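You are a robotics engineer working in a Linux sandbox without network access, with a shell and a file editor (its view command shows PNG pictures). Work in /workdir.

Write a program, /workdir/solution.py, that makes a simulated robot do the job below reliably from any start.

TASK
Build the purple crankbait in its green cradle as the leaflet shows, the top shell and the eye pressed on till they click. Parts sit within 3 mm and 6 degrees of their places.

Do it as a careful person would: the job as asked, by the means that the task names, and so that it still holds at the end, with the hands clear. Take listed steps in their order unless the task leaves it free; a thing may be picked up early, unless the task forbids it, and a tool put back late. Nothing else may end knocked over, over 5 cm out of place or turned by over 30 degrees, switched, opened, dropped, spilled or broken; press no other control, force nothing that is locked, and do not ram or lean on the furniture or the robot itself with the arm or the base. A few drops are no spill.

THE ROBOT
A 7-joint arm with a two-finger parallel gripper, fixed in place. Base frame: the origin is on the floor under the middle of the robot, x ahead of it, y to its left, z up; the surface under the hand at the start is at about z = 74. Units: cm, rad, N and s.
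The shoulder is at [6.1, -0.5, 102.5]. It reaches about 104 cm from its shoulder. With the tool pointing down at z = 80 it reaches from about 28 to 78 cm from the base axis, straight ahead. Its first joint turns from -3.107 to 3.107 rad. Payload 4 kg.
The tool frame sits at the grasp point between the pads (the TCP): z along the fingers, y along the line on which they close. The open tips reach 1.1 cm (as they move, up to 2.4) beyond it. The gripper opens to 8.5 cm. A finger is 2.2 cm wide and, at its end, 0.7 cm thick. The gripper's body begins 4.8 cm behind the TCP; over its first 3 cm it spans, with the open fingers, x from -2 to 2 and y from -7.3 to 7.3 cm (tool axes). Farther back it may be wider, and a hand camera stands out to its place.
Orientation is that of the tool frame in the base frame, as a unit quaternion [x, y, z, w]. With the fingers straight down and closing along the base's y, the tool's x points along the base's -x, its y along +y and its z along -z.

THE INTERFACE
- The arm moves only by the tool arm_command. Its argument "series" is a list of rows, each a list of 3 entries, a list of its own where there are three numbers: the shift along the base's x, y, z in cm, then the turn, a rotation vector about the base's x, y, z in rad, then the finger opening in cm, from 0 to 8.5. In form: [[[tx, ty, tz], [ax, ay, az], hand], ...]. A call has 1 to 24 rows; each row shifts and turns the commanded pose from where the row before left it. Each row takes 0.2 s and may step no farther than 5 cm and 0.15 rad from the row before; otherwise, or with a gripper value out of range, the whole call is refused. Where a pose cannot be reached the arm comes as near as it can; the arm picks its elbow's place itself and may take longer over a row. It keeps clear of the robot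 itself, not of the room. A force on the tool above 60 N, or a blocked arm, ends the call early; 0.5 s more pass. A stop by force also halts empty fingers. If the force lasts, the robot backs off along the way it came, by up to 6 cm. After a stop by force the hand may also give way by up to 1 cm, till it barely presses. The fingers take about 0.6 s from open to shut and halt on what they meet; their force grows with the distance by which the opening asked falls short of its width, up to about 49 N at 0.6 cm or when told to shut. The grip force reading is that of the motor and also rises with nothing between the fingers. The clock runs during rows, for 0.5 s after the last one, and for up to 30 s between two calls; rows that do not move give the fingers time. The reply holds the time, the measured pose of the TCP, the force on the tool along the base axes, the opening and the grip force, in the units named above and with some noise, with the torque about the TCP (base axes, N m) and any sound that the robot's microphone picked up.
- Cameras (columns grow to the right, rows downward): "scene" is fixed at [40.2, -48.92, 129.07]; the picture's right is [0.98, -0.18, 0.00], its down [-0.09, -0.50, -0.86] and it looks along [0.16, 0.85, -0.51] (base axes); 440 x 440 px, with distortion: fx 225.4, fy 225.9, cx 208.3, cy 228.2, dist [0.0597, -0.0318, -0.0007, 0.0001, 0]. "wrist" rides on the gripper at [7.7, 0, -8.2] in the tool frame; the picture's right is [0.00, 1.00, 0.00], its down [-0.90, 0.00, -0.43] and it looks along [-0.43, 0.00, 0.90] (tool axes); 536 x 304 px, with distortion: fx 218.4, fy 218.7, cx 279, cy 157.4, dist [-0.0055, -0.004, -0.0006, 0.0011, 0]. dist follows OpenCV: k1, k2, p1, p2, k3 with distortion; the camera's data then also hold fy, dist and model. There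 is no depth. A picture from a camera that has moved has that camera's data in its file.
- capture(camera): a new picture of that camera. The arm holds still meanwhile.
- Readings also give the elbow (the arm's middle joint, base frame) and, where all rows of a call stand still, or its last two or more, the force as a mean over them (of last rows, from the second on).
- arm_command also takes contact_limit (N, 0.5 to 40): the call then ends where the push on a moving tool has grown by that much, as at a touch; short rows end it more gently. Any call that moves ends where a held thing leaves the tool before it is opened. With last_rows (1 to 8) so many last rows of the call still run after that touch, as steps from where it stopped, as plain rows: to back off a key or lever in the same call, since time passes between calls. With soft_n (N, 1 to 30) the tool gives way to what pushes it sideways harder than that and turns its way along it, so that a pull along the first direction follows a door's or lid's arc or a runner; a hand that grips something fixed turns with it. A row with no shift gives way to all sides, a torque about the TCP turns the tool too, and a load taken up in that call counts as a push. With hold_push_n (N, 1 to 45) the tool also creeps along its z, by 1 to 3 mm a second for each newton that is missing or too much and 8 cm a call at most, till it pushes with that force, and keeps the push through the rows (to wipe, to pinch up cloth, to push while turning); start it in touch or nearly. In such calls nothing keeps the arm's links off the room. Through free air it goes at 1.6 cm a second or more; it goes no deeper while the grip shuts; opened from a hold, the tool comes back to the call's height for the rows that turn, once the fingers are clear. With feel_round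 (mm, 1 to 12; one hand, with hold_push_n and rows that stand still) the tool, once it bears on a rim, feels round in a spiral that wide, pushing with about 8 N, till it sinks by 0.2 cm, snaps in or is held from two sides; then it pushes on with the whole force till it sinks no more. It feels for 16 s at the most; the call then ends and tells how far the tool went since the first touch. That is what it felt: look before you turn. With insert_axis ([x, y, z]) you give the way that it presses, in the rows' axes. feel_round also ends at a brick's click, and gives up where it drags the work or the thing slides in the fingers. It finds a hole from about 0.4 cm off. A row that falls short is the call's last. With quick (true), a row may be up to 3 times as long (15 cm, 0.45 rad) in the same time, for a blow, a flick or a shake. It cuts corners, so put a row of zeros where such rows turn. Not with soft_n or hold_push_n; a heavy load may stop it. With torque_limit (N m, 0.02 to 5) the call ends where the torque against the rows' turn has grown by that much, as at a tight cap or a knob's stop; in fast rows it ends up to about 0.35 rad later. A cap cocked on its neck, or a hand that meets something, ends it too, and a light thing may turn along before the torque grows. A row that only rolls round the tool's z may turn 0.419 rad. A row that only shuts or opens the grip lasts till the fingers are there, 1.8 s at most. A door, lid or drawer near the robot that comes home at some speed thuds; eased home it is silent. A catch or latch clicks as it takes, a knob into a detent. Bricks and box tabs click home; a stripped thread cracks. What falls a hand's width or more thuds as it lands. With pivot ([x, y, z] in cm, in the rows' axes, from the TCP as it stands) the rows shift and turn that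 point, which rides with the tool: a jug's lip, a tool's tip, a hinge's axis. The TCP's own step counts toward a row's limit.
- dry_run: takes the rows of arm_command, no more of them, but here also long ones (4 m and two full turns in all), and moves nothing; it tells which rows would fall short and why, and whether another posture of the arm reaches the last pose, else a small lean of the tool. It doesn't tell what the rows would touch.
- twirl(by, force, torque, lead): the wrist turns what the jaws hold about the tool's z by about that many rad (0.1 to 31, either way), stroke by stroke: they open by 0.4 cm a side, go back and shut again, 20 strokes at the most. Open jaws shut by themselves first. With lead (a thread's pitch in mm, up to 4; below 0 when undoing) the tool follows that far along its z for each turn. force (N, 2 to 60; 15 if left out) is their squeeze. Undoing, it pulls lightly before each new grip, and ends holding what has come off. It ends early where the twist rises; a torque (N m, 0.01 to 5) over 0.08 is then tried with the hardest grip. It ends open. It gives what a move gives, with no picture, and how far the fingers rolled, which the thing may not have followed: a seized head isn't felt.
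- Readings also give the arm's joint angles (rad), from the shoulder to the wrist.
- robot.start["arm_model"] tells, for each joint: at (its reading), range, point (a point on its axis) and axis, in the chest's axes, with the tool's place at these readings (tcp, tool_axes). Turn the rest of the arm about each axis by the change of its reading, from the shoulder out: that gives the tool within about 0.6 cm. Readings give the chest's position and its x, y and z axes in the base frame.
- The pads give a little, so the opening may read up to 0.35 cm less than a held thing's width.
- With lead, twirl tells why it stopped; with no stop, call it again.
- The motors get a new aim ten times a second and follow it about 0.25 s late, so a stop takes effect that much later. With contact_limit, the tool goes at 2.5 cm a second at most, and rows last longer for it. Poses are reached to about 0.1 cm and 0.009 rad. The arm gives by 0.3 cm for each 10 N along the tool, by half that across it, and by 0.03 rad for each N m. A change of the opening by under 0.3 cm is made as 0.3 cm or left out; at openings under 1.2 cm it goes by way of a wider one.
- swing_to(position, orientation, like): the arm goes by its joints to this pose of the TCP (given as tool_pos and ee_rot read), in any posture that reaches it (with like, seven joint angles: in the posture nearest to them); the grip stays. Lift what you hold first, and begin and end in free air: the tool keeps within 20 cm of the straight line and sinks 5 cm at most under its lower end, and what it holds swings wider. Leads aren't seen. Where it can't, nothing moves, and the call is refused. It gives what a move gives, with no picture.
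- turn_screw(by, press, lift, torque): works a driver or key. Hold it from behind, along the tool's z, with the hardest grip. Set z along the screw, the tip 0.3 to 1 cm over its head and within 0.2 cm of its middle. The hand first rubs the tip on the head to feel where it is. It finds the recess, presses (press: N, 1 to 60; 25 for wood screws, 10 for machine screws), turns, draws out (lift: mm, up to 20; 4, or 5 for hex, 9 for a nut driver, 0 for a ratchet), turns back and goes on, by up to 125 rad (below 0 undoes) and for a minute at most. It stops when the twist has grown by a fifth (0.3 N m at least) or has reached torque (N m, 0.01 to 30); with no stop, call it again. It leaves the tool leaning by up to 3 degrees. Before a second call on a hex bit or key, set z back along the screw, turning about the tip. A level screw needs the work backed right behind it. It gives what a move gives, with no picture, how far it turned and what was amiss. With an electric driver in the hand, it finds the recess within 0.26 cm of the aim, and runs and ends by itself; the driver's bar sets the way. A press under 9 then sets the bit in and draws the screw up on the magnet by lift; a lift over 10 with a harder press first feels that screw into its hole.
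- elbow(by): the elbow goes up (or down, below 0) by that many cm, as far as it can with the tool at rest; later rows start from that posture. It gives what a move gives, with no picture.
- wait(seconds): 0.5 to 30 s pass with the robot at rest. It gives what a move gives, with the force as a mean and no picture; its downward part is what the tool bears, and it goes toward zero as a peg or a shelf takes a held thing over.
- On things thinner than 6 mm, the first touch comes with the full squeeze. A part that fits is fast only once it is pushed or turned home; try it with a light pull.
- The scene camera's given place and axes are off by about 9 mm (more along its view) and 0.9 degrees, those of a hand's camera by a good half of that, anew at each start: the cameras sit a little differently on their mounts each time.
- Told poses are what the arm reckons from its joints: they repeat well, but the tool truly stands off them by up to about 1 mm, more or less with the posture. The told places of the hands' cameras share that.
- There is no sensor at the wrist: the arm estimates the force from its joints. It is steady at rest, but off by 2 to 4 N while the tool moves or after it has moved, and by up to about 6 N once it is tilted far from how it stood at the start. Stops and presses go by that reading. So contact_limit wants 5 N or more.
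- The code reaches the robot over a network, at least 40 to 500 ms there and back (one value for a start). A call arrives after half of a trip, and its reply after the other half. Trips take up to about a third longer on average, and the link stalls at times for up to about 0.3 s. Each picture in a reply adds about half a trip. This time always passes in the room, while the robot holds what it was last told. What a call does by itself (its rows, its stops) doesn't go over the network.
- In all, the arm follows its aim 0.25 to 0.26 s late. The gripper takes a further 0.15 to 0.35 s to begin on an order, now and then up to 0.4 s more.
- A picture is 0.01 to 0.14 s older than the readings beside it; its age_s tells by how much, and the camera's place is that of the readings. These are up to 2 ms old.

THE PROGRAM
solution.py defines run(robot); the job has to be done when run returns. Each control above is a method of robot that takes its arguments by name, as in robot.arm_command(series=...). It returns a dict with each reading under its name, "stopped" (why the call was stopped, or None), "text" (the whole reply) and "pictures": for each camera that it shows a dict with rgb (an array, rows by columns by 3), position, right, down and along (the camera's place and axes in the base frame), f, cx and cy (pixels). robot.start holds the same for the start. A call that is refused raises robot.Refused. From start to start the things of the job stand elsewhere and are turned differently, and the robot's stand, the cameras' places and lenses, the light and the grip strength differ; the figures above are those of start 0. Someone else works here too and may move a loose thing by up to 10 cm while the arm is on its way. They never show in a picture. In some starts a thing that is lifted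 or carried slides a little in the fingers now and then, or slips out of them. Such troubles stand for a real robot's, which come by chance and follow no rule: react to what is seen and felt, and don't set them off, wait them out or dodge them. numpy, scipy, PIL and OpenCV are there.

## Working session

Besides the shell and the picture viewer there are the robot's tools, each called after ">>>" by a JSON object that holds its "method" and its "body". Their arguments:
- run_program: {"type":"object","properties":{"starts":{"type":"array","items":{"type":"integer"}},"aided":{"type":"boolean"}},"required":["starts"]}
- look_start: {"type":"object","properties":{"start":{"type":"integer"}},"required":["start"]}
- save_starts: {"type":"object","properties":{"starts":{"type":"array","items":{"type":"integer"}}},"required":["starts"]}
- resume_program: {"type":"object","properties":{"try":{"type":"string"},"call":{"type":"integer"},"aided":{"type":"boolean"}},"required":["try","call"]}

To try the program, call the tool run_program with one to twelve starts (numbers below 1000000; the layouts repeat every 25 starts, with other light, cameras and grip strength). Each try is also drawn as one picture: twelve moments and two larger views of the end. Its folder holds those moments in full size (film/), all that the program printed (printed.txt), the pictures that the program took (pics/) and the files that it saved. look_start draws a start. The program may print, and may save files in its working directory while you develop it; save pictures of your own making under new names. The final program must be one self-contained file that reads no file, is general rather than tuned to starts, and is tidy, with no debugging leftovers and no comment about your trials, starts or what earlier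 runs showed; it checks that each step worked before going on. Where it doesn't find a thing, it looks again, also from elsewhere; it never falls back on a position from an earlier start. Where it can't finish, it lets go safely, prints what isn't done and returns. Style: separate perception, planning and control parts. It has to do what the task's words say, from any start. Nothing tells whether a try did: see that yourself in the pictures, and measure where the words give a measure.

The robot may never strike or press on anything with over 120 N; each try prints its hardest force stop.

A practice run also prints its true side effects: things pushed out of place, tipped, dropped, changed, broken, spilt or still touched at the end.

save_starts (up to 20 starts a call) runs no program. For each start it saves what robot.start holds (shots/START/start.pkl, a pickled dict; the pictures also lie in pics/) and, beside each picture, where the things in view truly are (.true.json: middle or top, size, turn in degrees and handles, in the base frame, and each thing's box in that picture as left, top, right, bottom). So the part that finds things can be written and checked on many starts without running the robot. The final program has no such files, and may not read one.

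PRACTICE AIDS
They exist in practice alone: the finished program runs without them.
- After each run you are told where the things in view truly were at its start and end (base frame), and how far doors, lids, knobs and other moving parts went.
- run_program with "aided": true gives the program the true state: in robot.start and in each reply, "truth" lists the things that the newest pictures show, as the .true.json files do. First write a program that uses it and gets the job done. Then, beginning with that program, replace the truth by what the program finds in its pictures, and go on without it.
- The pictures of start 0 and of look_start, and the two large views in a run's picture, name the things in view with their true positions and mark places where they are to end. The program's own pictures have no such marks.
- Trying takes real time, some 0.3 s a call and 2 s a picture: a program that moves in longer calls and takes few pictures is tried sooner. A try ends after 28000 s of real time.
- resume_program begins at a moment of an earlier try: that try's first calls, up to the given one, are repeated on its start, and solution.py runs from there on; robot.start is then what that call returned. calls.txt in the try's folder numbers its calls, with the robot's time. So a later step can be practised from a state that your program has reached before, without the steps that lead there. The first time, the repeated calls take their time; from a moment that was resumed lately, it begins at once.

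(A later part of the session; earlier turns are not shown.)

>>> {"method": "run_program", "body": {"starts": [18,20,22,23,25,26,27,28], "aided": true}}

```text
start 18: the program ran to its end; ended at 1974 s after 951 calls; force stops 0; side effects: none; picture: runs/029_start18/film.png
truly, at the start (base frame, cm): lure cradle middle [62.5, 6.5, 75.2], turned 2.0 degrees; open lure shell middle [50.2, 22.6, 76.1], turned -162.0 degrees; rattle ball middle [54.0, -14.7, 76.5], turned -1.0 degrees; rattle ball middle [53.9, -19.7, 76.5], turned -1.0 degrees; rattle ball middle [53.7, -24.7, 76.5], turned -1.0 degrees; lead ballast middle [66.2, -15.0, 76.7], turned -1.0 degrees; lead ballast middle [66.1, -20.0, 76.7], turned -1.0 degrees; brass swivel middle [59.5, -14.9, 76.5], turned -1.0 degrees; brass swivel middle [59.4, -19.9, 76.5], turned -1.0 degrees; brass swivel middle [59.3, -24.9, 76.5], turned -1.0 degrees; diving lip middle [67.1, -26.6, 77.2], turned -1.0 degrees; top lure shell middle [61.9, 33.4, 76.5], turned -69.0 degrees; crankbait eye middle [55.8, -28.8, 76.3], turned -91.0 degrees; fittings board middle [61.0, -20.9, 75.2], turned -91.0 degrees
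truly, at the end (base frame, cm): lure cradle middle [62.5, 6.5, 75.2], turned 2.0 degrees; open lure shell middle [62.7, 6.5, 76.7], turned 1.0 degrees; brass swivel middle [54.5, 6.6, 77.2], turned -178.0 degrees; brass swivel middle [61.7, 4.3, 77.2], turned -89.0 degrees; diving lip middle [54.9, 3.5, 77.2], turned -133.0 degrees; top lure shell middle [62.7, 6.5, 77.9], turned 1.0 degrees; crankbait eye middle [56.5, 6.6, 78.6], turned -7.0 degrees; crankbait leaflet middle [86.8, 2.9, 87.3], turned -90.0 degrees; shell board middle [57.2, 31.6, 75.3], turned -69.0 degrees; fittings board middle [61.0, -20.9, 75.2], turned -91.0 degrees
[102] slip ballast; [148] slip rattle ball; [240] slip rattle ball; [304] slip swivel; [402] slip swivel; [481] slip diving lip; [557] slip top shell; [715] slip eye; [759] the fingers do not get down beside a eye; [792] the fingers do not get down beside a eye; [849] slip eye; [951] The crankbait is built.;

start 20: the program ran to its end; ended at 1987 s after 1204 calls; force stops 0; side effects: none; picture: runs/029_start20/film.png
truly, at the start (base frame, cm): lure cradle middle [38.8, -47.9, 75.2], turned 166.0 degrees; open lure shell middle [56.0, -16.3, 76.1], turned -20.0 degrees; rattle ball middle [18.7, -56.4, 76.5], turned -42.0 degrees; rattle ball middle [15.3, -60.1, 76.5], turned -42.0 degrees; rattle ball middle [11.9, -63.8, 76.5], turned -42.0 degrees; lead ballast middle [27.7, -64.6, 76.7], turned -42.0 degrees; lead ballast middle [24.3, -68.3, 76.7], turned -42.0 degrees; brass swivel middle [22.8, -60.1, 76.5], turned -42.0 degrees; brass swivel middle [19.4, -63.8, 76.5], turned -42.0 degrees; brass swivel middle [16.0, -67.5, 76.5], turned -42.0 degrees; diving lip middle [20.8, -73.9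, 77.2], turned -42.0 degrees; top lure shell middle [62.0, -31.7, 76.5], turned -143.0 degrees; crankbait eye middle [10.9, -68.2, 76.3], turned -132.0 degrees; fittings board middle [19.9, -65.7, 75.2], turned -132.0 degrees
truly, at the end (base frame, cm): lure cradle middle [38.8, -47.9, 75.2], turned 166.0 degrees; open lure shell middle [39.0, -47.9, 76.7], turned 165.0 degrees; brass swivel middle [46.9, -50.3, 77.2], turned -15.0 degrees; brass swivel middle [40.6, -46.0, 77.2], turned 75.0 degrees; diving lip middle [47.3, -47.2, 77.2], turned 31.0 degrees; top lure shell middle [39.0, -47.9, 77.9], turned 165.0 degrees; crankbait eye middle [44.9, -49.7, 78.6], turned -121.0 degrees; crankbait leaflet middle [60.8, -68.3, 87.3], turned -137.0 degrees; shell board middle [56.3, -27.6, 75.3], turned -133.0 degrees; fittings board middle [20.0, -65.7, 75.2], turned -132.0 degrees
[44] slip open shell; [113] slip ballast; [198] slip ballast; [345] slip rattle ball; [411] slip swivel; [483] slip swivel; [591] slip diving lip; [887] the top shell cannot be gripped; [1014] slip top shell; [1088] slip eye; [1204] The crankbait is built.;

start 22: the program ran to its end; ended at 1875 s after 1009 calls; force stops 0; side effects: none; picture: runs/029_start22/film.png
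truly, at the start (base frame, cm): lure cradle middle [60.1, 0.8, 75.2], turned -23.0 degrees; open lure shell middle [51.8, 42.6, 76.1], turned -144.0 degrees; rattle ball middle [51.9, -18.7, 76.5], turned -3.0 degrees; rattle ball middle [51.6, -23.7, 76.5], turned -3.0 degrees; rattle ball middle [51.4, -28.7, 76.5], turned -3.0 degrees; lead ballast middle [64.0, -19.3, 76.7], turned -3.0 degrees; lead ballast middle [63.8, -24.3, 76.7], turned -3.0 degrees; brass swivel middle [57.4, -19.0, 76.5], turned -3.0 degrees; brass swivel middle [57.1, -24.0, 76.5], turned -3.0 degrees; brass swivel middle [56.9, -29.0, 76.5], turned -3.0 degrees; diving lip middle [64.7, -30.9, 77.2], turned -3.0 degrees; top lure shell middle [47.8, 27.0, 75.9], turned 164.0 degrees; crankbait eye middle [53.4, -32.8, 76.3], turned -93.0 degrees; fittings board middle [58.8, -25.1, 75.2], turned -93.0 degrees
truly, at the end (base frame, cm): lure cradle middle [60.1, 0.8, 75.2], turned -24.0 degrees; open lure shell middle [60.2, 0.8, 76.7], turned -23.0 degrees; brass swivel middle [52.8, 4.3, 77.2], turned 156.0 degrees; brass swivel middle [58.2, -0.8, 77.2], turned -115.0 degrees; brass swivel middle [67.7, -2.4, 77.2], turned -22.0 degrees; diving lip middle [51.8, 1.3, 77.2], turned -160.0 degrees; top lure shell middle [60.2, 0.8, 77.9], turned -24.0 degrees; crankbait eye middle [54.6, 3.4, 78.6], turned 50.0 degrees; crankbait leaflet middle [86.1, 4.7, 87.3], turned -90.0 degrees; shell board middle [57.0, 31.6, 75.3], turned -113.0 degrees; fittings board middle [58.6, -25.1, 75.2], turned -93.0 degrees
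[77] slip ballast; [179] slip ballast; [274] slip rattle ball; [359] slip rattle ball; [446] slip swivel; [576] slip diving lip; [644] slip top shell; [803] slip eye; [836] the fingers shut to 0.76 cm on a part 1.30 cm wide; [866] the fingers shut to 0.80 cm on a part 1.30 cm wide; [893] the fingers shut to 0.84 cm on a part 1.30 cm wide; [925] slip eye; [1009] The crankbait is built.;

start 23: the program ran to its end; ended at 3827 s after 1778 calls; force stops 0; side effects: none; picture: runs/029_start23/film.png
truly, at the start (base frame, cm): lure cradle middle [41.3, -48.3, 75.2], turned -33.0 degrees; open lure shell middle [68.5, -17.2, 76.5], turned -16.0 degrees; lead ballast middle [31.9, -61.8, 76.7], turned -26.0 degrees; lead ballast middle [29.7, -66.3, 76.7], turned -26.0 degrees; brass swivel middle [25.9, -58.9, 76.5], turned -26.0 degrees; brass swivel middle [23.7, -63.4, 76.5], turned -26.0 degrees; brass swivel middle [21.5, -67.8, 76.5], turned -26.0 degrees; diving lip middle [27.9, -72.7, 77.2], turned -26.0 degrees; top lure shell middle [69.7, -31.7, 76.5], turned -153.0 degrees; crankbait eye middle [16.7, -70.0, 76.3], turned -116.0 degrees; shell board middle [67.4, -27.3, 75.3], turned -153.0 degrees
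truly, at the end (base frame, cm): 
[42] slip open shell; [115] slip ballast; [226] slip rattle ball; [276] the fingers shut to 0.64 cm on a part 1.20 cm wide; [336] slip rattle ball; [385] the fingers shut to 0.12 cm on a part 1.20 cm wide; [473] slip swivel; [575] slip swivel; [682] slip diving lip; [733] the fingers shut to 3.64 cm on a part 6.55 cm wide; [768] slip diving lip; [835] the fingers shut to 5.24 cm on a part 6.40 cm wide; [887] slip diving lip; [996] slip top shell; [1172] slip eye; [1371] slip eye; [1453] the fingers shut to 0.80 cm on a part 1.30 cm wide; [1511] slip eye; [1557] a move was stopped: stopped in row 15: the arm was blocked; the commanded pose is now the measured one; [1594] a move was stopped: stopped in row 15: the arm was blocked; the commanded pose is now the measured one; [1631] a move was stopped: stopped in row 15: the arm was blocked; the commanded pose is now the measured one; [1671] a move was stopped: stopped in row 15: the arm was blocked (hand on something outside); the commanded pose is now the measured one; [1713] a move was stopped: stopped in row 15: the arm was blocked; the commanded pose is now the measured one; [1751] a move was stopped: stopped in row 15: the arm was blocked; the commanded pose is now the measured one; [1777] a eye cannot be brought into its seat; [1778] Not done: one eye is not in its seat; the eye is not pressed in.;

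start 25: the program ran to its end; ended at 1471 s after 708 calls; force stops 0; side effects: none; picture: runs/029_start25/film.png
truly, at the start (base frame, cm): lure cradle middle [65.6, 19.2, 75.2], turned -175.0 degrees; open lure shell middle [66.6, 52.0, 76.7], turned 83.0 degrees; rattle ball middle [60.6, -2.6, 76.5], turned -4.0 degrees; rattle ball middle [60.3, -7.6, 76.5], turned -4.0 degrees; rattle ball middle [59.9, -12.6, 76.5], turned -4.0 degrees; brass swivel middle [65.8, -7.9, 76.5], turned -4.0 degrees; brass swivel middle [65.5, -12.9, 76.5], turned -4.0 degrees; diving lip middle [73.2, -14.9, 77.2], turned -4.0 degrees; top lure shell middle [74.8, 57.0, 75.9], turned 97.0 degrees; crankbait eye middle [61.9, -16.7, 76.3], turned -94.0 degrees
truly, at the end (base frame, cm): lure cradle middle [65.6, 19.2, 75.2], turned -175.0 degrees; open lure shell middle [65.8, 19.4, 76.7], turned -175.0 degrees; brass swivel middle [74.0, 19.9, 77.2], turned 5.0 degrees; brass swivel middle [66.6, 21.8, 77.2], turned 94.0 degrees; brass swivel middle [57.7, 18.7, 77.2], turned -176.0 degrees; diving lip middle [73.4, 22.8, 77.2], turned 49.0 degrees; top lure shell middle [65.8, 19.4, 77.9], turned -175.0 degrees; crankbait eye middle [72.0, 19.7, 78.6], turned 107.0 degrees; crankbait leaflet middle [91.3, 10.8, 87.3], turned -88.0 degrees; shell board middle [73.3, 46.8, 75.3], turned -86.0 degrees; fittings board middle [67.8, -9.3, 75.2], turned -92.0 degrees
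[46] slip open shell; [320] slip diving lip; [394] slip top shell; [501] slip eye; [541] slip eye; [586] slip eye; [708] The crankbait is built.;

start 26: the program ran to its end; ended at 1697 s after 991 calls; force stops 0; side effects: none; picture: runs/029_start26/film.png
truly, at the start (base frame, cm): lure cradle middle [53.8, -5.3, 75.2], turned -73.0 degrees; open lure shell middle [54.2, 26.3, 76.7], turned -110.0 degrees; rattle ball middle [51.2, -29.6, 76.5], turned 8.0 degrees; rattle ball middle [52.0, -34.6, 76.5], turned 8.0 degrees; rattle ball middle [52.7, -39.5, 76.5], turned 8.0 degrees; lead ballast middle [63.3, -27.8, 76.7], turned 8.0 degrees; lead ballast middle [64.0, -32.8, 76.7], turned 8.0 degrees; brass swivel middle [56.7, -28.8, 76.5], turned 8.0 degrees; brass swivel middle [57.4, -33.8, 76.5], turned 8.0 degrees; brass swivel middle [58.1, -38.7, 76.5], turned 8.0 degrees; diving lip middle [66.2, -39.1, 77.2], turned 8.0 degrees; top lure shell middle [62.6, 27.5, 76.4], turned 67.0 degrees; crankbait eye middle [55.4, -43.1, 76.3], turned -82.0 degrees; fittings board middle [59.2, -34.5, 75.2], turned -82.0 degrees
truly, at the end (base frame, cm): lure cradle middle [53.8, -5.3, 75.2], turned -73.0 degrees; open lure shell middle [53.8, -5.3, 76.7], turned -73.0 degrees; brass swivel middle [38.8, -19.6, 76.5], turned 87.0 degrees; brass swivel middle [48.4, -24.6, 78.2], turned 91.0 degrees; diving lip middle [49.4, -16.6, 79.2], turned 91.0 degrees; top lure shell middle [62.6, 27.5, 76.4], turned 67.0 degrees
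[108] slip ballast; [225] slip rattle ball; [304] slip swivel; [379] slip swivel; [441] slip swivel; [483] slip swivel; [540] slip swivel; [582] the fingers shut to 0.64 cm on a part 2.90 cm wide; [616] the fingers shut to 0.45 cm on a part 0.90 cm wide; [826] a swivel was not found; [990] a swivel was not found; [991] Not done: one swivel is not in its seat; one swivel is not in its seat; one diving lip is not in its seat; one eye is not in its seat; the top shell is not pressed on; the eye is not pressed in.;

start 27: the program ran to its end; ended at 1365 s after 802 calls; force stops 0; side effects: none; picture: runs/029_start27/film.png
truly, at the start (base frame, cm): lure cradle middle [47.5, -50.1, 75.2], turned -154.0 degrees; open lure shell middle [61.0, -21.2, 76.7], turned -166.0 degrees; rattle ball middle [25.0, -56.2, 76.5], turned -51.0 degrees; rattle ball middle [21.0, -59.4, 76.5], turned -51.0 degrees; lead ballast middle [32.6, -65.8, 76.7], turned -51.0 degrees; lead ballast middle [28.7, -68.9, 76.7], turned -51.0 degrees; brass swivel middle [28.4, -60.6, 76.5], turned -51.0 degrees; diving lip middle [24.3, -73.9, 77.2], turned -51.0 degrees; top lure shell middle [65.7, -30.7, 76.5], turned -144.0 degrees; crankbait eye middle [15.4, -66.7, 76.3], turned -141.0 degrees; fittings board middle [24.8, -65.6, 75.2], turned -141.0 degrees
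truly, at the end (base frame, cm): lure cradle middle [47.5, -50.1, 75.2], turned -154.0 degrees; open lure shell middle [47.6, -50.2, 76.7], turned -154.0 degrees; brass swivel middle [55.0, -46.8, 77.2], turned 26.0 degrees; brass swivel middle [47.5, -47.7, 77.2], turned 116.0 degrees; diving lip middle [53.4, -44.1, 77.2], turned 72.0 degrees; top lure shell middle [47.6, -50.2, 77.9], turned -154.0 degrees; crankbait eye middle [53.2, -47.6, 78.6], turned 10.0 degrees; crankbait leaflet middle [64.1, -64.9, 87.3], turned -133.0 degrees; shell board middle [62.7, -26.7, 75.3], turned -144.0 degrees; fittings board middle [23.9, -66.8, 75.2], turned -141.0 degrees
[135] slip rattle ball; [200] slip rattle ball; [297] slip swivel; [390] the fittings board is not where it was; [452] slip diving lip; [552] slip top shell; [629] slip eye; [711] the fingers shut to 0.67 cm on a part 1.30 cm wide; [802] The crankbait is built.;

start 28: the program ran to its end; ended at 1619 s after 834 calls; force stops 0; side effects: none; picture: runs/029_start28/film.png
truly, at the start (base frame, cm): lure cradle middle [41.1, -48.3, 75.2], turned -61.0 degrees; open lure shell middle [50.5, -23.5, 76.5], turned 72.0 degrees; rattle ball middle [22.2, -56.0, 76.5], turned -48.0 degrees; rattle ball middle [18.5, -59.4, 76.5], turned -48.0 degrees; rattle ball middle [14.7, -62.7, 76.5], turned -48.0 degrees; lead ballast middle [30.3, -65.1, 76.7], turned -48.0 degrees; lead ballast middle [26.6, -68.5, 76.7], turned -48.0 degrees; brass swivel middle [25.9, -60.2, 76.5], turned -48.0 degrees; brass swivel middle [22.2, -63.5, 76.5], turned -48.0 degrees; brass swivel middle [18.4, -66.8, 76.5], turned -48.0 degrees; diving lip middle [22.5, -73.7, 77.2], turned -48.0 degrees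; top lure shell middle [64.3, -25.1, 76.5], turned -101.0 degrees; crankbait eye middle [13.2, -67.0, 76.3], turned -138.0 degrees; fittings board middle [22.5, -65.4, 75.2], turned -138.0 degrees; crankbait leaflet middle [63.4, -62.8, 87.3], turned -134.0 degrees
truly, at the end (base frame, cm): lure cradle middle [41.1, -48.3, 75.2], turned -61.0 degrees; open lure shell middle [41.2, -48.4, 76.7], turned -62.0 degrees; brass swivel middle [37.5, -41.1, 77.2], turned 119.0 degrees; brass swivel middle [38.6, -48.5, 77.2], turned -156.0 degrees; diving lip middle [35.0, -42.9, 77.2], turned 164.0 degrees; top lure shell middle [41.2, -48.4, 77.9], turned -62.0 degrees; crankbait eye middle [38.4, -42.9, 78.6], turned -165.0 degrees; crankbait leaflet middle [63.4, -62.8, 87.3], turned -134.0 degrees; fittings board middle [22.8, -65.6, 75.2], turned -138.0 degrees; shell board middle [59.4, -24.1, 75.3], turned -101.0 degrees
[44] slip open shell; [137] slip ballast; [200] slip rattle ball; [317] slip swivel; [396] slip swivel; [483] slip diving lip; [525] slip diving lip; [640] slip top shell; [720] slip eye; [834] The crankbait is built.;
```

```bash
cd /workdir && ls && wc -l src/*.py && ls tries 2>/dev/null | tail -20; cat dev/tr.sh; cat dev/mk.sh
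```

```text
dev
dump.py
pics
runs
shots
solution.py
src
start0
   144 src/10_geometry.py
   185 src/20_shapes.py
   208 src/30_vision.py
   145 src/35_search.py
   205 src/37_parts.py
   142 src/38_site.py
    94 src/40_kin.py
   196 src/45_plan.py
   168 src/60_arm.py
   166 src/65_eyes.py
   191 src/70_hands.py
   233 src/80_job.py
  2077 total
#!/bin/bash
# tr.sh run from to [regex] : trace lines between two call numbers
awk -v a=$2 -v b=$3 '/^[0-9]/{n=$1} n>=a && n<=b' /workdir/runs/$1/log.txt | sed -e "s/'contact_limit'/CL/; s/stopped in row \([0-9]*\): the force on the tool changed.*/TOUCH/; s/mean force.*//; s/ q3 .* q7 [-0-9.]*//; s/arm_c t[0-9.]* //; s/'//g; s/  */ /g; s/\[0\.[0-9]s\]//; s/^>> //" | grep -E "${4:-^[a-zA-Z_]|TOUCH}" | cut -c1-${5:-200}
#!/bin/bash
cd /workdir; cat src/*.py dev/wrap.py $@ > solution.py; python -c "exec(open('solution.py').read())"
```

```bash
cd /workdir && cat src/80_job.py
```

```text
# ======================================================================================
# The job
# ======================================================================================

def rings(*radii):
    return [radius * direction(k * np.pi / 4)[:2] for radius in radii for k in (0, 4, 2, 6, 1, 5, 3, 7)]


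# Shifts, in a part's own frame, that are tried in turn where it catches on the rim of its seat.
LENGTHWISE = [(x, 0) for x in (0, 0.13, -0.13, 0.26, -0.26, 0.4, -0.4)]
SHIFTS = {
    OPEN_SHELL: [(0, 0)] + rings(0.2),
    BALLAST: LENGTHWISE, BALL: LENGTHWISE[:3], SWIVEL: LENGTHWISE,
    LIP: [(x, y) for xs, ys in [((0, 0.2), (0, 0.06, -0.06)), ((0.1,), (0.12, -0.12, 0.19, -0.19)),
                                ((0.4,), (0, 0.07, -0.07))] for x in xs for y in ys],
    TOP_SHELL: [LIP_SLOT.R[:2, :2] @ (along, across) for along, acrosses in
                [(0, (0.04, 0.1, -0.02, 0.07, 0.01, 0.16, -0.08)), (0.12, (0.07, 0)), (-0.12, (0.07, 0))]
                for across in acrosses],
    EYE: [(0, 0)] + rings(0.11, 0.22, 0.33)}


class Job:
    """Does the next step that is still open, and after a trouble looks at everything anew."""

    MOST_TROUBLES = 24
    MOST_ATTEMPTS = 14
    RATTLE_TIME = 300  # for which the loose weights may go on rocking in the closed lure

    def __init__(self, robot):
        self.site, self.arm = Site(), Arm(robot)
        self.eyes = Eyes(robot, self.arm, self.site)
        self.planner = Planner(self.arm.kinematics, self.site)
        self.hands = Hands(self.arm, self.eyes, self.planner, self.site)
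        self.failures = (Trouble, robot.Refused)
        self.clicks_before_eye = 0
        self.shaken = False

    def build(self):
        for _ in range(self.MOST_TROUBLES):
            try:
                self.hands.empty()
                self.survey()
                while self.site.undone():
                    self.next_step()
                return
            except self.failures as trouble:
                print(f"Trouble: {trouble}")
                if isinstance(trouble, Hopeless):
                    return

    def withdraw(self):
        """Lets go of anything that is held and takes the hand clear of the work."""
        for step in (self.hands.empty, self.hands.empty, lambda: self.arm.rise(TABLE + 22)):
            try:
                step()
            except self.failures as trouble:
                print(f"Trouble: {trouble}")

    def survey(self):
        site, eyes = self.site, self.eyes
        if not eyes.calibrated:
            eyes.calibrate()
        elif not site.shell_seated:
            eyes.find(CRADLE, site.at[CRADLE].p)
        cradle = site.at[CRADLE].p
        for thing, aside, outward in [(TOP_SHELL, 0.48, 10), (OPEN_SHELL, 0.52, 10), (BOARD, -0.45, 0)]:
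            if thing is not OPEN_SHELL or not site.top_laid:
                eyes.find(thing, site.at[thing].p if thing in site.at else eyes.beside(cradle, aside, outward))
            if thing is TOP_SHELL and site.top_shell_in_the_way():
                self.shaken = True
                self.hands.set_aside(TOP_SHELL)
        if SHELL_BOARD in site.at or not site.shell_seated:
            eyes.find_shell_board(site.at.get(SHELL_BOARD, site.at[TOP_SHELL]).p)

    def next_step(self):
        site = self.site
        waiting = [part for part in site.parts if part.seat is None]
        if not site.shell_seated:
            self.seat_open_shell()
        elif waiting and (waiting[0].kind is not EYE or site.top_pressed):
            self.seat_fitting(waiting[0])
        elif not site.top_laid:
            if self.fittings_sit_well():
                self.lay_top_shell()
        elif not site.top_pressed:
            self.press_top_shell()
        else:
            self.press_eye()

    def look_at_lure(self):
        """A close view of the lure, in which its pose is measured anew."""
        lure = self.site.lure
        self.arm.go(self.planner.stand_off(self.planner.tips_on(self.site.at[lure], self.arm.pose), 0, 8))
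        view = self.eyes.look()
        if not self.eyes.track(lure, view, SETTLED):
            raise Trouble(f"the {lure.name} is not where it was")
        return view

    def seat_open_shell(self):
        site, hands = self.site, self.hands
        hold = hands.take_shell(OPEN_SHELL, site.at[CRADLE] * SHELL_IN_CRADLE)
        hold = hands.bring(CRADLE, lambda base: self.planner.stand_off(base * SHELL_IN_CRADLE * hold.inverse()), hold)
        goal = site.at[CRADLE] * SHELL_IN_CRADLE
        hands.lower(goal, hold, 1.0, SHIFTS[OPEN_SHELL], 0.2)
        hands.let_go(1.0)
        site.update(OPEN_SHELL, goal)
        heights = [hands.height_at(goal * Pose((x, 0, 0))) for x in (-3, 2)]
        self.look_at_lure()
        pose = site.at[OPEN_SHELL]
        if np.abs(heights).max() > 0.3 or pose.distance(goal) > 0.45 or pose.angle(goal) > 3 * DEG:
            raise Trouble("the open shell does not sit in the cradle")
        site.face_z = goal.p[2] + np.mean(heights)
        site.update(OPEN_SHELL, pose)

    def seat_fitting(self, part):
        site, hands, kind = self.site, self.hands, part.kind
        if part.astray is not None and self.found_in_seat(part):
            return
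        seat = site.free_seats(kind)[0]
        part.attempts += 1
        if part.attempts > self.MOST_ATTEMPTS:
            raise Hopeless(f"a {kind.name} cannot be brought into its seat")
        grip = self.planner.seating_grip(part, seat)
        if part.astray is not None and (grip is None or grip.doubts):
            options = filter(None, [grip, self.planner.turning_grip(part), self.planner.moving_grip(part)])
            surest = min(options, key=lambda option: option.doubts, default=None)
            if surest is not grip:
                return hands.turn_part(part, surest)
        if grip is None:
            part.astray = site.pose_of(part)
            raise Trouble(f"a {kind.name} lies where it cannot be gripped")
        hold = hands.take_part(part, grip)
        tool = grip.goal * hold.inverse()
        hands.bring(site.lure, lambda base: self.planner.stand_off(base * tool, 0 if kind is LIP else 1), hold)
        goal = site.at[site.lure] * grip.goal
        # The fingers may come down on the shell first; the part then drops the rest of the way.
        fingers_first = max(0, -lowest_tip(hold.inverse(), grip.width)) * (kind is not LIP)
        hands.lower(goal, hold, kind.depth + 0.35, SHIFTS[kind], (fingers_first + kind.depth) / 2)
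        hands.let_go(0.4)
        site.left_at(part, goal.p)
        if self.sits_in(kind, seat):
            part.astray, part.seat = None, seat

    def found_in_seat(self, part):
        """Finds a fitting that is astray. True if it has fallen into a seat of its kind."""
        site, kind = self.site, part.kind
        while True:
            self.eyes.find_part(part)
            lure = site.at[site.lure]
            seats = [seat for other in SEATS for seat in site.free_seats(other)
                     if (other is EYE) == site.top_laid and level_distance(lure(seat.p), part.astray.p) < 0.6]
            if not seats:
                return False
            if seats[0] in SEATS[kind] and self.sits_in(kind, seats[0]):
                part.astray, part.seat = None, seats[0]
                return True
            # An empty pocket can look like a grey part.
            if kind not in GREY_KINDS or self.hands.height_at(lure * seats[0]) > 0.25:
                self.eyes.find_part(part)
                return False
            part.not_at.append(part.astray.p)

    def sits_in(self, kind, seat):
        """Whether a fitting sits home in a seat, by feel and by sight."""
        pose = self.site.at[self.site.lure] * seat
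        if kind in (BALLAST, BALL, SWIVEL) and not -0.3 < self.hands.height_at(pose) - kind.depth < 0.17:
            return False
        return kind in GREY_KINDS or self.eyes.shows_seated(kind, pose)

    def fittings_sit_well(self):
        """Looks the filled shell over before it is closed; a part that is amiss counts as astray."""
        view = self.look_at_lure()
        inside = [part for part in self.site.parts if part.seat is not None]
        for part in inside:
            pose = self.site.pose_of(part)
            doubtful = self.shaken or part.kind.check([view], pose).score < part.kind.sure
            if doubtful and not self.sits_in(part.kind, part.seat):
                self.site.left_at(part, pose.p)
        self.shaken = False
        return all(part.seat is not None for part in inside)

    def lay_top_shell(self):
        site, hands = self.site, self.hands
        hold = hands.take_shell(TOP_SHELL, site.at[OPEN_SHELL])
        hold = hands.bring(OPEN_SHELL, lambda base: self.planner.stand_aside(base * hold.inverse()), hold)
        hands.lower(site.at[OPEN_SHELL], hold, 1.2, SHIFTS[TOP_SHELL], 0.36)
        hands.let_go(1.0)
        site.update(TOP_SHELL, site.at[OPEN_SHELL])
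        seen = self.eyes.track(TOP_SHELL, self.eyes.look(), STANDING)
        if not seen or level_distance(site.at[TOP_SHELL].p, site.at[OPEN_SHELL].p) > 0.6:
            raise Trouble("the top shell does not lie on the open shell")
        site.top_laid = True
        site.update(TOP_SHELL, site.at[OPEN_SHELL])

    def press_top_shell(self):
        site, clicks = self.site, self.arm.clicks
        for x in (-0.6, -3.8, 2.6, -0.6):
            if self.hands.feel(site.at[TOP_SHELL] * Pose((x, 0, SHELL_DEPTH))) < 0.8:
                self.arm.press()
            self.arm.lift(2.0)
            if self.arm.clicks > clicks:
                site.top_pressed, self.clicks_before_eye = True, self.arm.clicks
                return
        site.top_laid = False
        raise Trouble("the top shell did not click")

    def press_eye(self):
        eye = self.site.parts[-1]
        pose = self.site.pose_of(eye)
        height = self.hands.feel(pose * Pose(Z * EYE_HEAD[:, 2].max()))
        if self.arm.clicks == self.clicks_before_eye and height > -0.3:
            self.arm.press()
        self.arm.lift(2.0)
        if not self.sits_in(EYE, eye.seat):
            self.site.left_at(eye, pose.p)
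            raise Trouble("the eye is not in its hole")
        if self.arm.clicks == self.clicks_before_eye:
            raise Trouble("the eye did not click")
        self.site.eye_pressed = True


def run(robot):
    job = Job(robot)
    try:
        job.build()
    finally:
        job.withdraw()
    undone = job.site.undone()
    if not undone:
        job.arm.wait(job.RATTLE_TIME)
    print(f"Not done: {'; '.join(undone)}." if undone else "The crankbait is built.")
```

```bash
cd /workdir && cat src/70_hands.py src/60_arm.py
```

```text
class Hands:
    """Picks things up, brings them to their places and feels how they sit."""

    def __init__(self, arm, eyes, planner, site):
        self.arm, self.eyes, self.planner, self.site = arm, eyes, planner, site
        self.load = self.taken_at = None

    def _take_up(self, load, grip):
        self.arm.grip(grip.width, grip.slack)
        self.load, self.taken_at = load, self.arm.pose
        self.arm.lift(1.5, 0.5)

    def let_go(self, by):
        self.load = None
        self.arm.release(by)
        self.arm.lift(3.0, 1.0)

    def empty(self):
        """After a trouble: puts what is held back where it was taken, or notes where it fell."""
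        try:
            if self.arm.held_width is not None:
                self.arm.go(self.taken_at.shifted(2.5 * Z))
                self.arm.touch(self.taken_at.shifted(-2 * Z))
        except Trouble:
            if self.arm.held_width is not None:
                self.arm.touch(self.arm.aim.shifted(Z * (TABLE - self.arm.aim.p[2])), step=0.4)
        if self.load is not None:
            self.site.left_at(self.load, self.arm.pose(Z * tip_reach(self.arm.gap)))
            self.let_go(1.0)

    def approach(self, thing, tool, opening):
        """Goes to where the hand can take something, and measures the thing in whose frame the tool is given."""
        self.arm.go(self.planner.stand_off(self.site.at[thing] * tool, up=4), opening)
        view = self.eyes.look()
        if not self.eyes.track(thing, view):
            raise Trouble(f"the {thing.name} is not where it was")
        return view

    def take_shell(self, shell, seat):
        """Picks a shell up so that it reaches a seat, after moving it nearer if need be. Gives the hold."""
        hold = self._grasp_shell(shell, seat)
        if hold is None:
            self.set_aside(shell)
            hold = self._grasp_shell(shell, seat)
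        if hold is None:
            raise Trouble(f"no grip on the {shell.name} reaches its seat")
        return hold

    def set_aside(self, shell):
        """Moves a shell to a bare place on the table that is well within reach."""
        table = self.eyes.table_view(self.site.at[shell].p)
        hold = self._grasp_shell(shell, None)
        if hold is None:
            raise Trouble(f"the {shell.name} cannot be gripped")
        lying = Pose(-Z * shell.solids[0][:, 2].min())
        goal = self.planner.bare_spot(table, self.arm.pose, lying * hold.inverse()) * lying
        self.arm.go((goal * hold.inverse()).shifted(4 * Z))
        hold = self.eyes.held_shell(shell, self.eyes.look(), [hold])
        self._set_down(goal * hold.inverse())
        self.site.update(shell, goal)

    def _set_down(self, tool):
        self.arm.move(tool.shifted(2 * Z))
        self.arm.touch(tool.shifted(-1.0 * Z))
        self.let_go(1.3)

    def _grasp_shell(self, shell, seat):
        """Tries the grips on a shell in turn. Gives its pose in the tool frame, or None."""
        for grip in self.planner.shell_grips(shell, seat)[:3 if seat else 6]:
            self.approach(shell, grip.tool, grip.span + 0.7)
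            pose = self.site.at[shell]
            self.arm.move(self.arm.kinematics.within_reach((pose * grip.tool).shifted(2.2 * Z)))
            try:
                self._straddle(shell, grip)
                hold = self.arm.pose.inverse() * pose
                self._take_up(shell, grip)
            except Missed:
                self.arm.set_fingers(grip.span + 0.5)
                self.arm.lift(3.0)
                continue
            # A skew grip turns the shell in line with the fingers, wholly or in part.
            skew, pivot = wrap(2 * grip.tool.yaw) / 2, grip.tool(Z * tip_reach(grip.width)) * X
            guesses = [hold * Pose.level(*pivot, skew * share) * Pose(-pivot) for share in (0, 0.5, 1)]
            return self.eyes.held_shell(shell, self.eyes.look(), guesses, JUST_GRIPPED)
        return None

    def _straddle(self, shell, grip):
        """Lowers the fingers on both sides of a shell, less widely opened if something is in their way."""
        pose = self.site.at[shell]
        for narrow in (False, True):
            if narrow:
                self.arm.lift(0.4)
                self.arm.set_fingers(grip.span + 0.2)
            self.arm.touch(pose * grip.tool, step=0.3)
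            if lowest_tip(pose.inverse() * self.arm.pose, self.arm.gap) < self.planner.SHELL_TIPS[shell][2]:
                return
        raise Missed(f"the fingers do not get down beside the {shell.name}")

    def take_part(self, part, grip):
        """Picks a fitting up. Gives its pose in the tool frame."""
        if part.astray is None:
            view = self.approach(BOARD, part.home * grip.tool, grip.span)
            if part.kind.check([view], self.site.pose_of(part)).score < 0.7 * part.kind.sure:
                part.astray = self.site.pose_of(part)
                raise Trouble(f"a {part.kind.name} is not at its place on the board")
        pose = self.site.pose_of(part)
        tool = pose * grip.tool
        if part.astray is None:
            self.arm.move(tool.shifted(3.2 * Z))
            self.arm.settle(tool)
        else:
            self.arm.go(tool.shifted(5 * Z), grip.span)
            self.arm.settle(tool.shifted(3.2 * Z))
            if self.arm.touch(tool):
                self.arm.rest()
        part.astray = pose
        miss = tool.step_to(self.arm.pose)[:3] * [1, 0, 1]
        try:
            if np.linalg.norm(miss) > 0.3:
                raise Missed(f"the fingers do not get down beside a {part.kind.name}")
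            self._take_up(part, grip)
        except Missed:
            part.note_miss(pose.p, tool.R)
            self.arm.set_fingers(grip.span)
            self.arm.lift(3.0, 1.0)
            raise
        return grip.hold.shifted(-miss)

    def turn_part(self, part, grip):
        """Sets a fitting down on the bare table, as nearly upright as its grip allows."""
        table = self.eyes.table_view(part.astray.p)
        hold = self.take_part(part, grip)
        lowest = min(grip.goal(part.kind.cloud)[:, 2].min(), lowest_tip(grip.goal * hold.inverse(), grip.width))
        lying = grip.goal.shifted(-Z * lowest)
        goal = self.planner.bare_spot(table, self.arm.pose, lying * hold.inverse()) * lying
        self.arm.go((goal * hold.inverse()).shifted(4 * Z))
        self._set_down(goal * hold.inverse())
        self.site.left_at(part, goal.p)

    def bring(self, base, stance, hold):
        """Carries the load to a stance, given by the pose of its base, and measures that. Gives the hold."""
        for _ in range(3):
            self.arm.go(stance(self.site.at[base]))
            view = self.eyes.look()
            if isinstance(self.load, Thing):
                hold = self.eyes.held_shell(self.load, view, [hold])
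            if self.eyes.track(base, view, STANDING if base is CRADLE else SETTLED):
                return hold
            self.eyes.find(base, self.site.at[base].p)
        raise Trouble(f"the {base.name} is not seen from close by")

    def lower(self, goal, hold, start, shifts, low_enough):
        """Lowers the load from a height over its goal, with one shift after another while it catches.

        True if it came low enough; else it is left in touch where it came lowest.
        """
        heights = []
        self.arm.move((goal * hold.inverse()).shifted(Z * (start + 1.8)))
        for k, shift in enumerate(shifts):
            if isinstance(self.load, Thing) and k % 3 == 0:
                self.arm.move((goal * hold.inverse()).shifted(Z * (start + 0.2)))
                hold = self.eyes.held_shell(self.load, self.eyes.look(), [hold])
            heights.append(self._touch_down(goal * Pose((*shift, 0)) * hold.inverse(), start))
            if heights[-1] < low_enough:
                return True
        lowest = np.argmin(heights + 0.3 * np.linalg.norm(shifts, axis=1))
        return self._touch_down(goal * Pose((*shifts[lowest], 0)) * hold.inverse(), start) < low_enough

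    def _touch_down(self, tool, start):
        """How far above a pose the tool is stopped on its way down."""
        self.arm.settle(tool.shifted(Z * start))
        self.arm.touch(tool.shifted(-0.7 * Z))
        return self.arm.pose.p[2] - tool.p[2]

    def feel(self, spot, start=2.4):
        """Sets the shut fingertips down on a spot. Gives how far above it they touch."""
        tool = self.planner.tips_on(spot, self.arm.pose)
        if self.arm.pose.distance(tool) > 8 or self.arm.pose.angle(tool) > 0.6:
            self.arm.go(tool.shifted(4 * Z), 0)
        if self.arm.opening > 0:
            self.arm.set_fingers(0)
        self.arm.move(tool.shifted(Z * start))
        self.arm.touch(tool.shifted(-0.7 * Z))
        return self.arm.pose.p[2] - tool.p[2]

    def height_at(self, spot):
        height = self.feel(spot)
        self.arm.lift(2.6)
        return height
# ======================================================================================
# Control
# ======================================================================================

class Arm:
    """Moves the tool, keeping track of the commanded pose from which rows count."""

    ROWS_PER_CALL = 24
    SAFE_Z = TABLE + 13
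    CARRY_Z = TABLE + 9.5

    def __init__(self, robot):
        self.robot = robot
        self.kinematics = Kinematics(robot.start)
        self.opening = WIDE_OPEN
        self.held_width = None
        self.clicks = 0
        self._read(robot.start)
        self.aim = self.pose

    def _read(self, reply):
        self.pose = Pose(reply["tool_pos"], Rotation.from_quat(reply["ee_rot"]).as_matrix())
        self.force = np.array(reply["contact_force"], float)
        self.gap, self.squeeze = reply["finger_gap"], reply["gripper_force"]
        self.joints = np.array(reply["joint angles"], float)
        self.stopped = reply["stopped"]
        self.clicks += any(line.startswith("heard") and ("snap" in line or "click" in line)
                           for line in reply["text"].splitlines())

    def _check_grip(self):
        if self.held_width is None:
            return
        if self.gap < self.opening + 0.4 * (self.held_width - self.opening) or "left the tool" in str(self.stopped):
            self.held_width = None
            raise Trouble("the part slipped out of the fingers")

    def follow(self, poses, **options):
        """Runs through poses, one for each row. False if a call ended early."""
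        for first in range(0, len(poses), self.ROWS_PER_CALL):
            rows, aim = [], self.aim
            for pose in poses[first:first + self.ROWS_PER_CALL]:
                rows.append([(pose.p - aim.p).tolist(), turn_vector(pose.R @ aim.R.T).tolist(), float(self.opening)])
                aim = pose
            self._read(self.robot.arm_command(series=rows, **options))
            self.aim = self.pose if self.stopped else aim
            self._check_grip()
            if self.stopped:
                return False
        return True

    def line(self, target, step):
        between = self.aim.step_to(target)
        count = int(max(np.linalg.norm(between[:3]) / step, np.linalg.norm(between[3:]) / 0.14)) + 1
        return [self.aim.nudged(between * (k + 1) / count) for k in range(count)]

    def _through_air(self, poses):
        """Follows poses on which nothing should be met, and checks the arrival."""
        target = poses[-1]
        if not self.follow(poses):
            raise Trouble(f"a move was stopped: {self.stopped}")
        if self.pose.distance(target) > 0.4:
            self.rest()
        if self.pose.distance(target) > 0.6 or self.pose.angle(target) > 0.05:
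            self.aim = self.pose
            raise Trouble("the arm fell short of a pose")
        self.aim = self.aim.nudged(0.25 * self.aim.step_to(self.pose))

    def move(self, target, step=2.5):
        """A straight move through free air."""
        self._through_air(self.line(target, step))

    def rise(self, z):
        """Goes up to a height, nearer to the shoulder if the reach requires it."""
        if self.pose.p[2] < z - 0.3:
            self.lift(z - self.aim.p[2])

    def lift(self, by, step=2.5):
        self.move(self.kinematics.within_reach(self.aim.shifted(Z * by)), step)

    def go(self, target, opening=WIDE_OPEN):
        """Goes over the things to a pose: low and gently with a part in the fingers, else by the joints."""
        holding = self.held_width is not None
        z = self.CARRY_Z if holding else self.SAFE_Z
        target, above = (self.kinematics.within_reach(target.shifted(Z * up)) for up in (0, max(0, z - target.p[2])))
        self.rise(z)
        if holding:
            self.travel(above, 2.0)
        else:
            self.swing(above)
            self.opening = min(opening, WIDE_OPEN)
        if above.distance(target) > 0.1:
            self.move(target)
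        if not holding and abs(self.gap - self.opening) > 0.35:
            self.set_fingers(self.opening)

    def travel(self, target, step=3.5):
        """Goes round the shoulder to a pose, turning the wrist the way that its range allows."""
        start, end = self.kinematics.polar(self.aim), self.kinematics.polar(target)
        start[5] = self.joints[6] + wrap(start[5] - self.joints[6])
        if abs(end[5]) > 2.95 and end[5] * start[5] < 0:
            end[5] -= np.sign(end[5]) * 2 * np.pi
        end[0] = start[0] + wrap(end[0] - start[0])
        for count in range(2, 200):
            speeds = np.minimum(np.minimum(np.arange(count), np.arange(count)[::-1]) + 1, 3)
            poses = [self.kinematics.within_reach(self.kinematics.from_polar(start + (end - start) * share))
                     for share in np.cumsum(speeds)[:-1] / speeds.sum()] + [target]
            if all(a.distance(b) < step and a.angle(b) < 0.14 for a, b in zip([self.aim] + poses, poses)):
                break
        self._through_air(poses)

    def swing(self, target):
        """Goes to a high pose by the joints, ending with the elbow up; by rows if that is refused."""
        angles = self.kinematics.posture(target)
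        if angles is not None:
            try:
                self._read(self.robot.swing_to(position=target.p.tolist(), like=angles.tolist(),
                                               orientation=Rotation.from_matrix(target.R).as_quat().tolist()))
                self.aim = self.pose
            except self.robot.Refused:
                pass
        if self.pose.distance(target) > 0.5 or self.pose.angle(target) > 0.05:
            self.travel(target)

    def settle(self, target, tolerance=0.035, tries=5):
        """Aims at a nearby pose again until the fingertips stand within a tolerance of it, seen from above."""
        self.move(target, 1.0)
        tips = Z * tip_reach(self.gap)
        for _ in range(tries):
            if np.linalg.norm((self.pose(tips) - target(tips))[:2]) < tolerance:
                return
            self._through_air([target.shifted(0.15 * Z), target])

    def touch(self, target, limit=6.0, step=0.15):
        """Moves slowly toward a pose. True if something was met on the way."""
        return not self.follow(self.line(target, step), contact_limit=limit)

    def rest(self):
        self.follow([self.aim] * 3)

    def wait(self, seconds):
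        for _ in range(round(seconds / 30)):
            self._read(self.robot.wait(seconds=30))

    def set_fingers(self, opening):
        self.opening = float(np.clip(opening, 0, WIDE_OPEN))
        self.rest()

    def grip(self, width, slack):
        """Shuts the fingers on a thing of a known width, which may turn out narrower by the slack."""
        self.set_fingers(0.85 * (width - slack) - 0.25)
        if not 0.89 * (width - slack) - 0.09 < self.gap < 1.11 * width + 0.09:
            raise Missed(f"the fingers shut to {self.gap:.2f} cm on a part {width:.2f} cm wide")
        self.held_width = self.gap

    def release(self, by):
        self.held_width = None
        self.set_fingers(self.gap + by)

    def press(self, most=52.0):
        """Pushes down harder and harder from a touch. True if it clicked."""
        start, clicks, rest = self.aim, self.clicks, self.force[2]
        for _ in range(20):
            if not self.follow([self.aim.shifted(-0.2 * Z)]) or self.clicks > clicks or self.force[2] - rest > most:
                break
        self.follow(self.line(start.shifted(0.5 * Z), 0.8))
        return self.clicks > clicks
```

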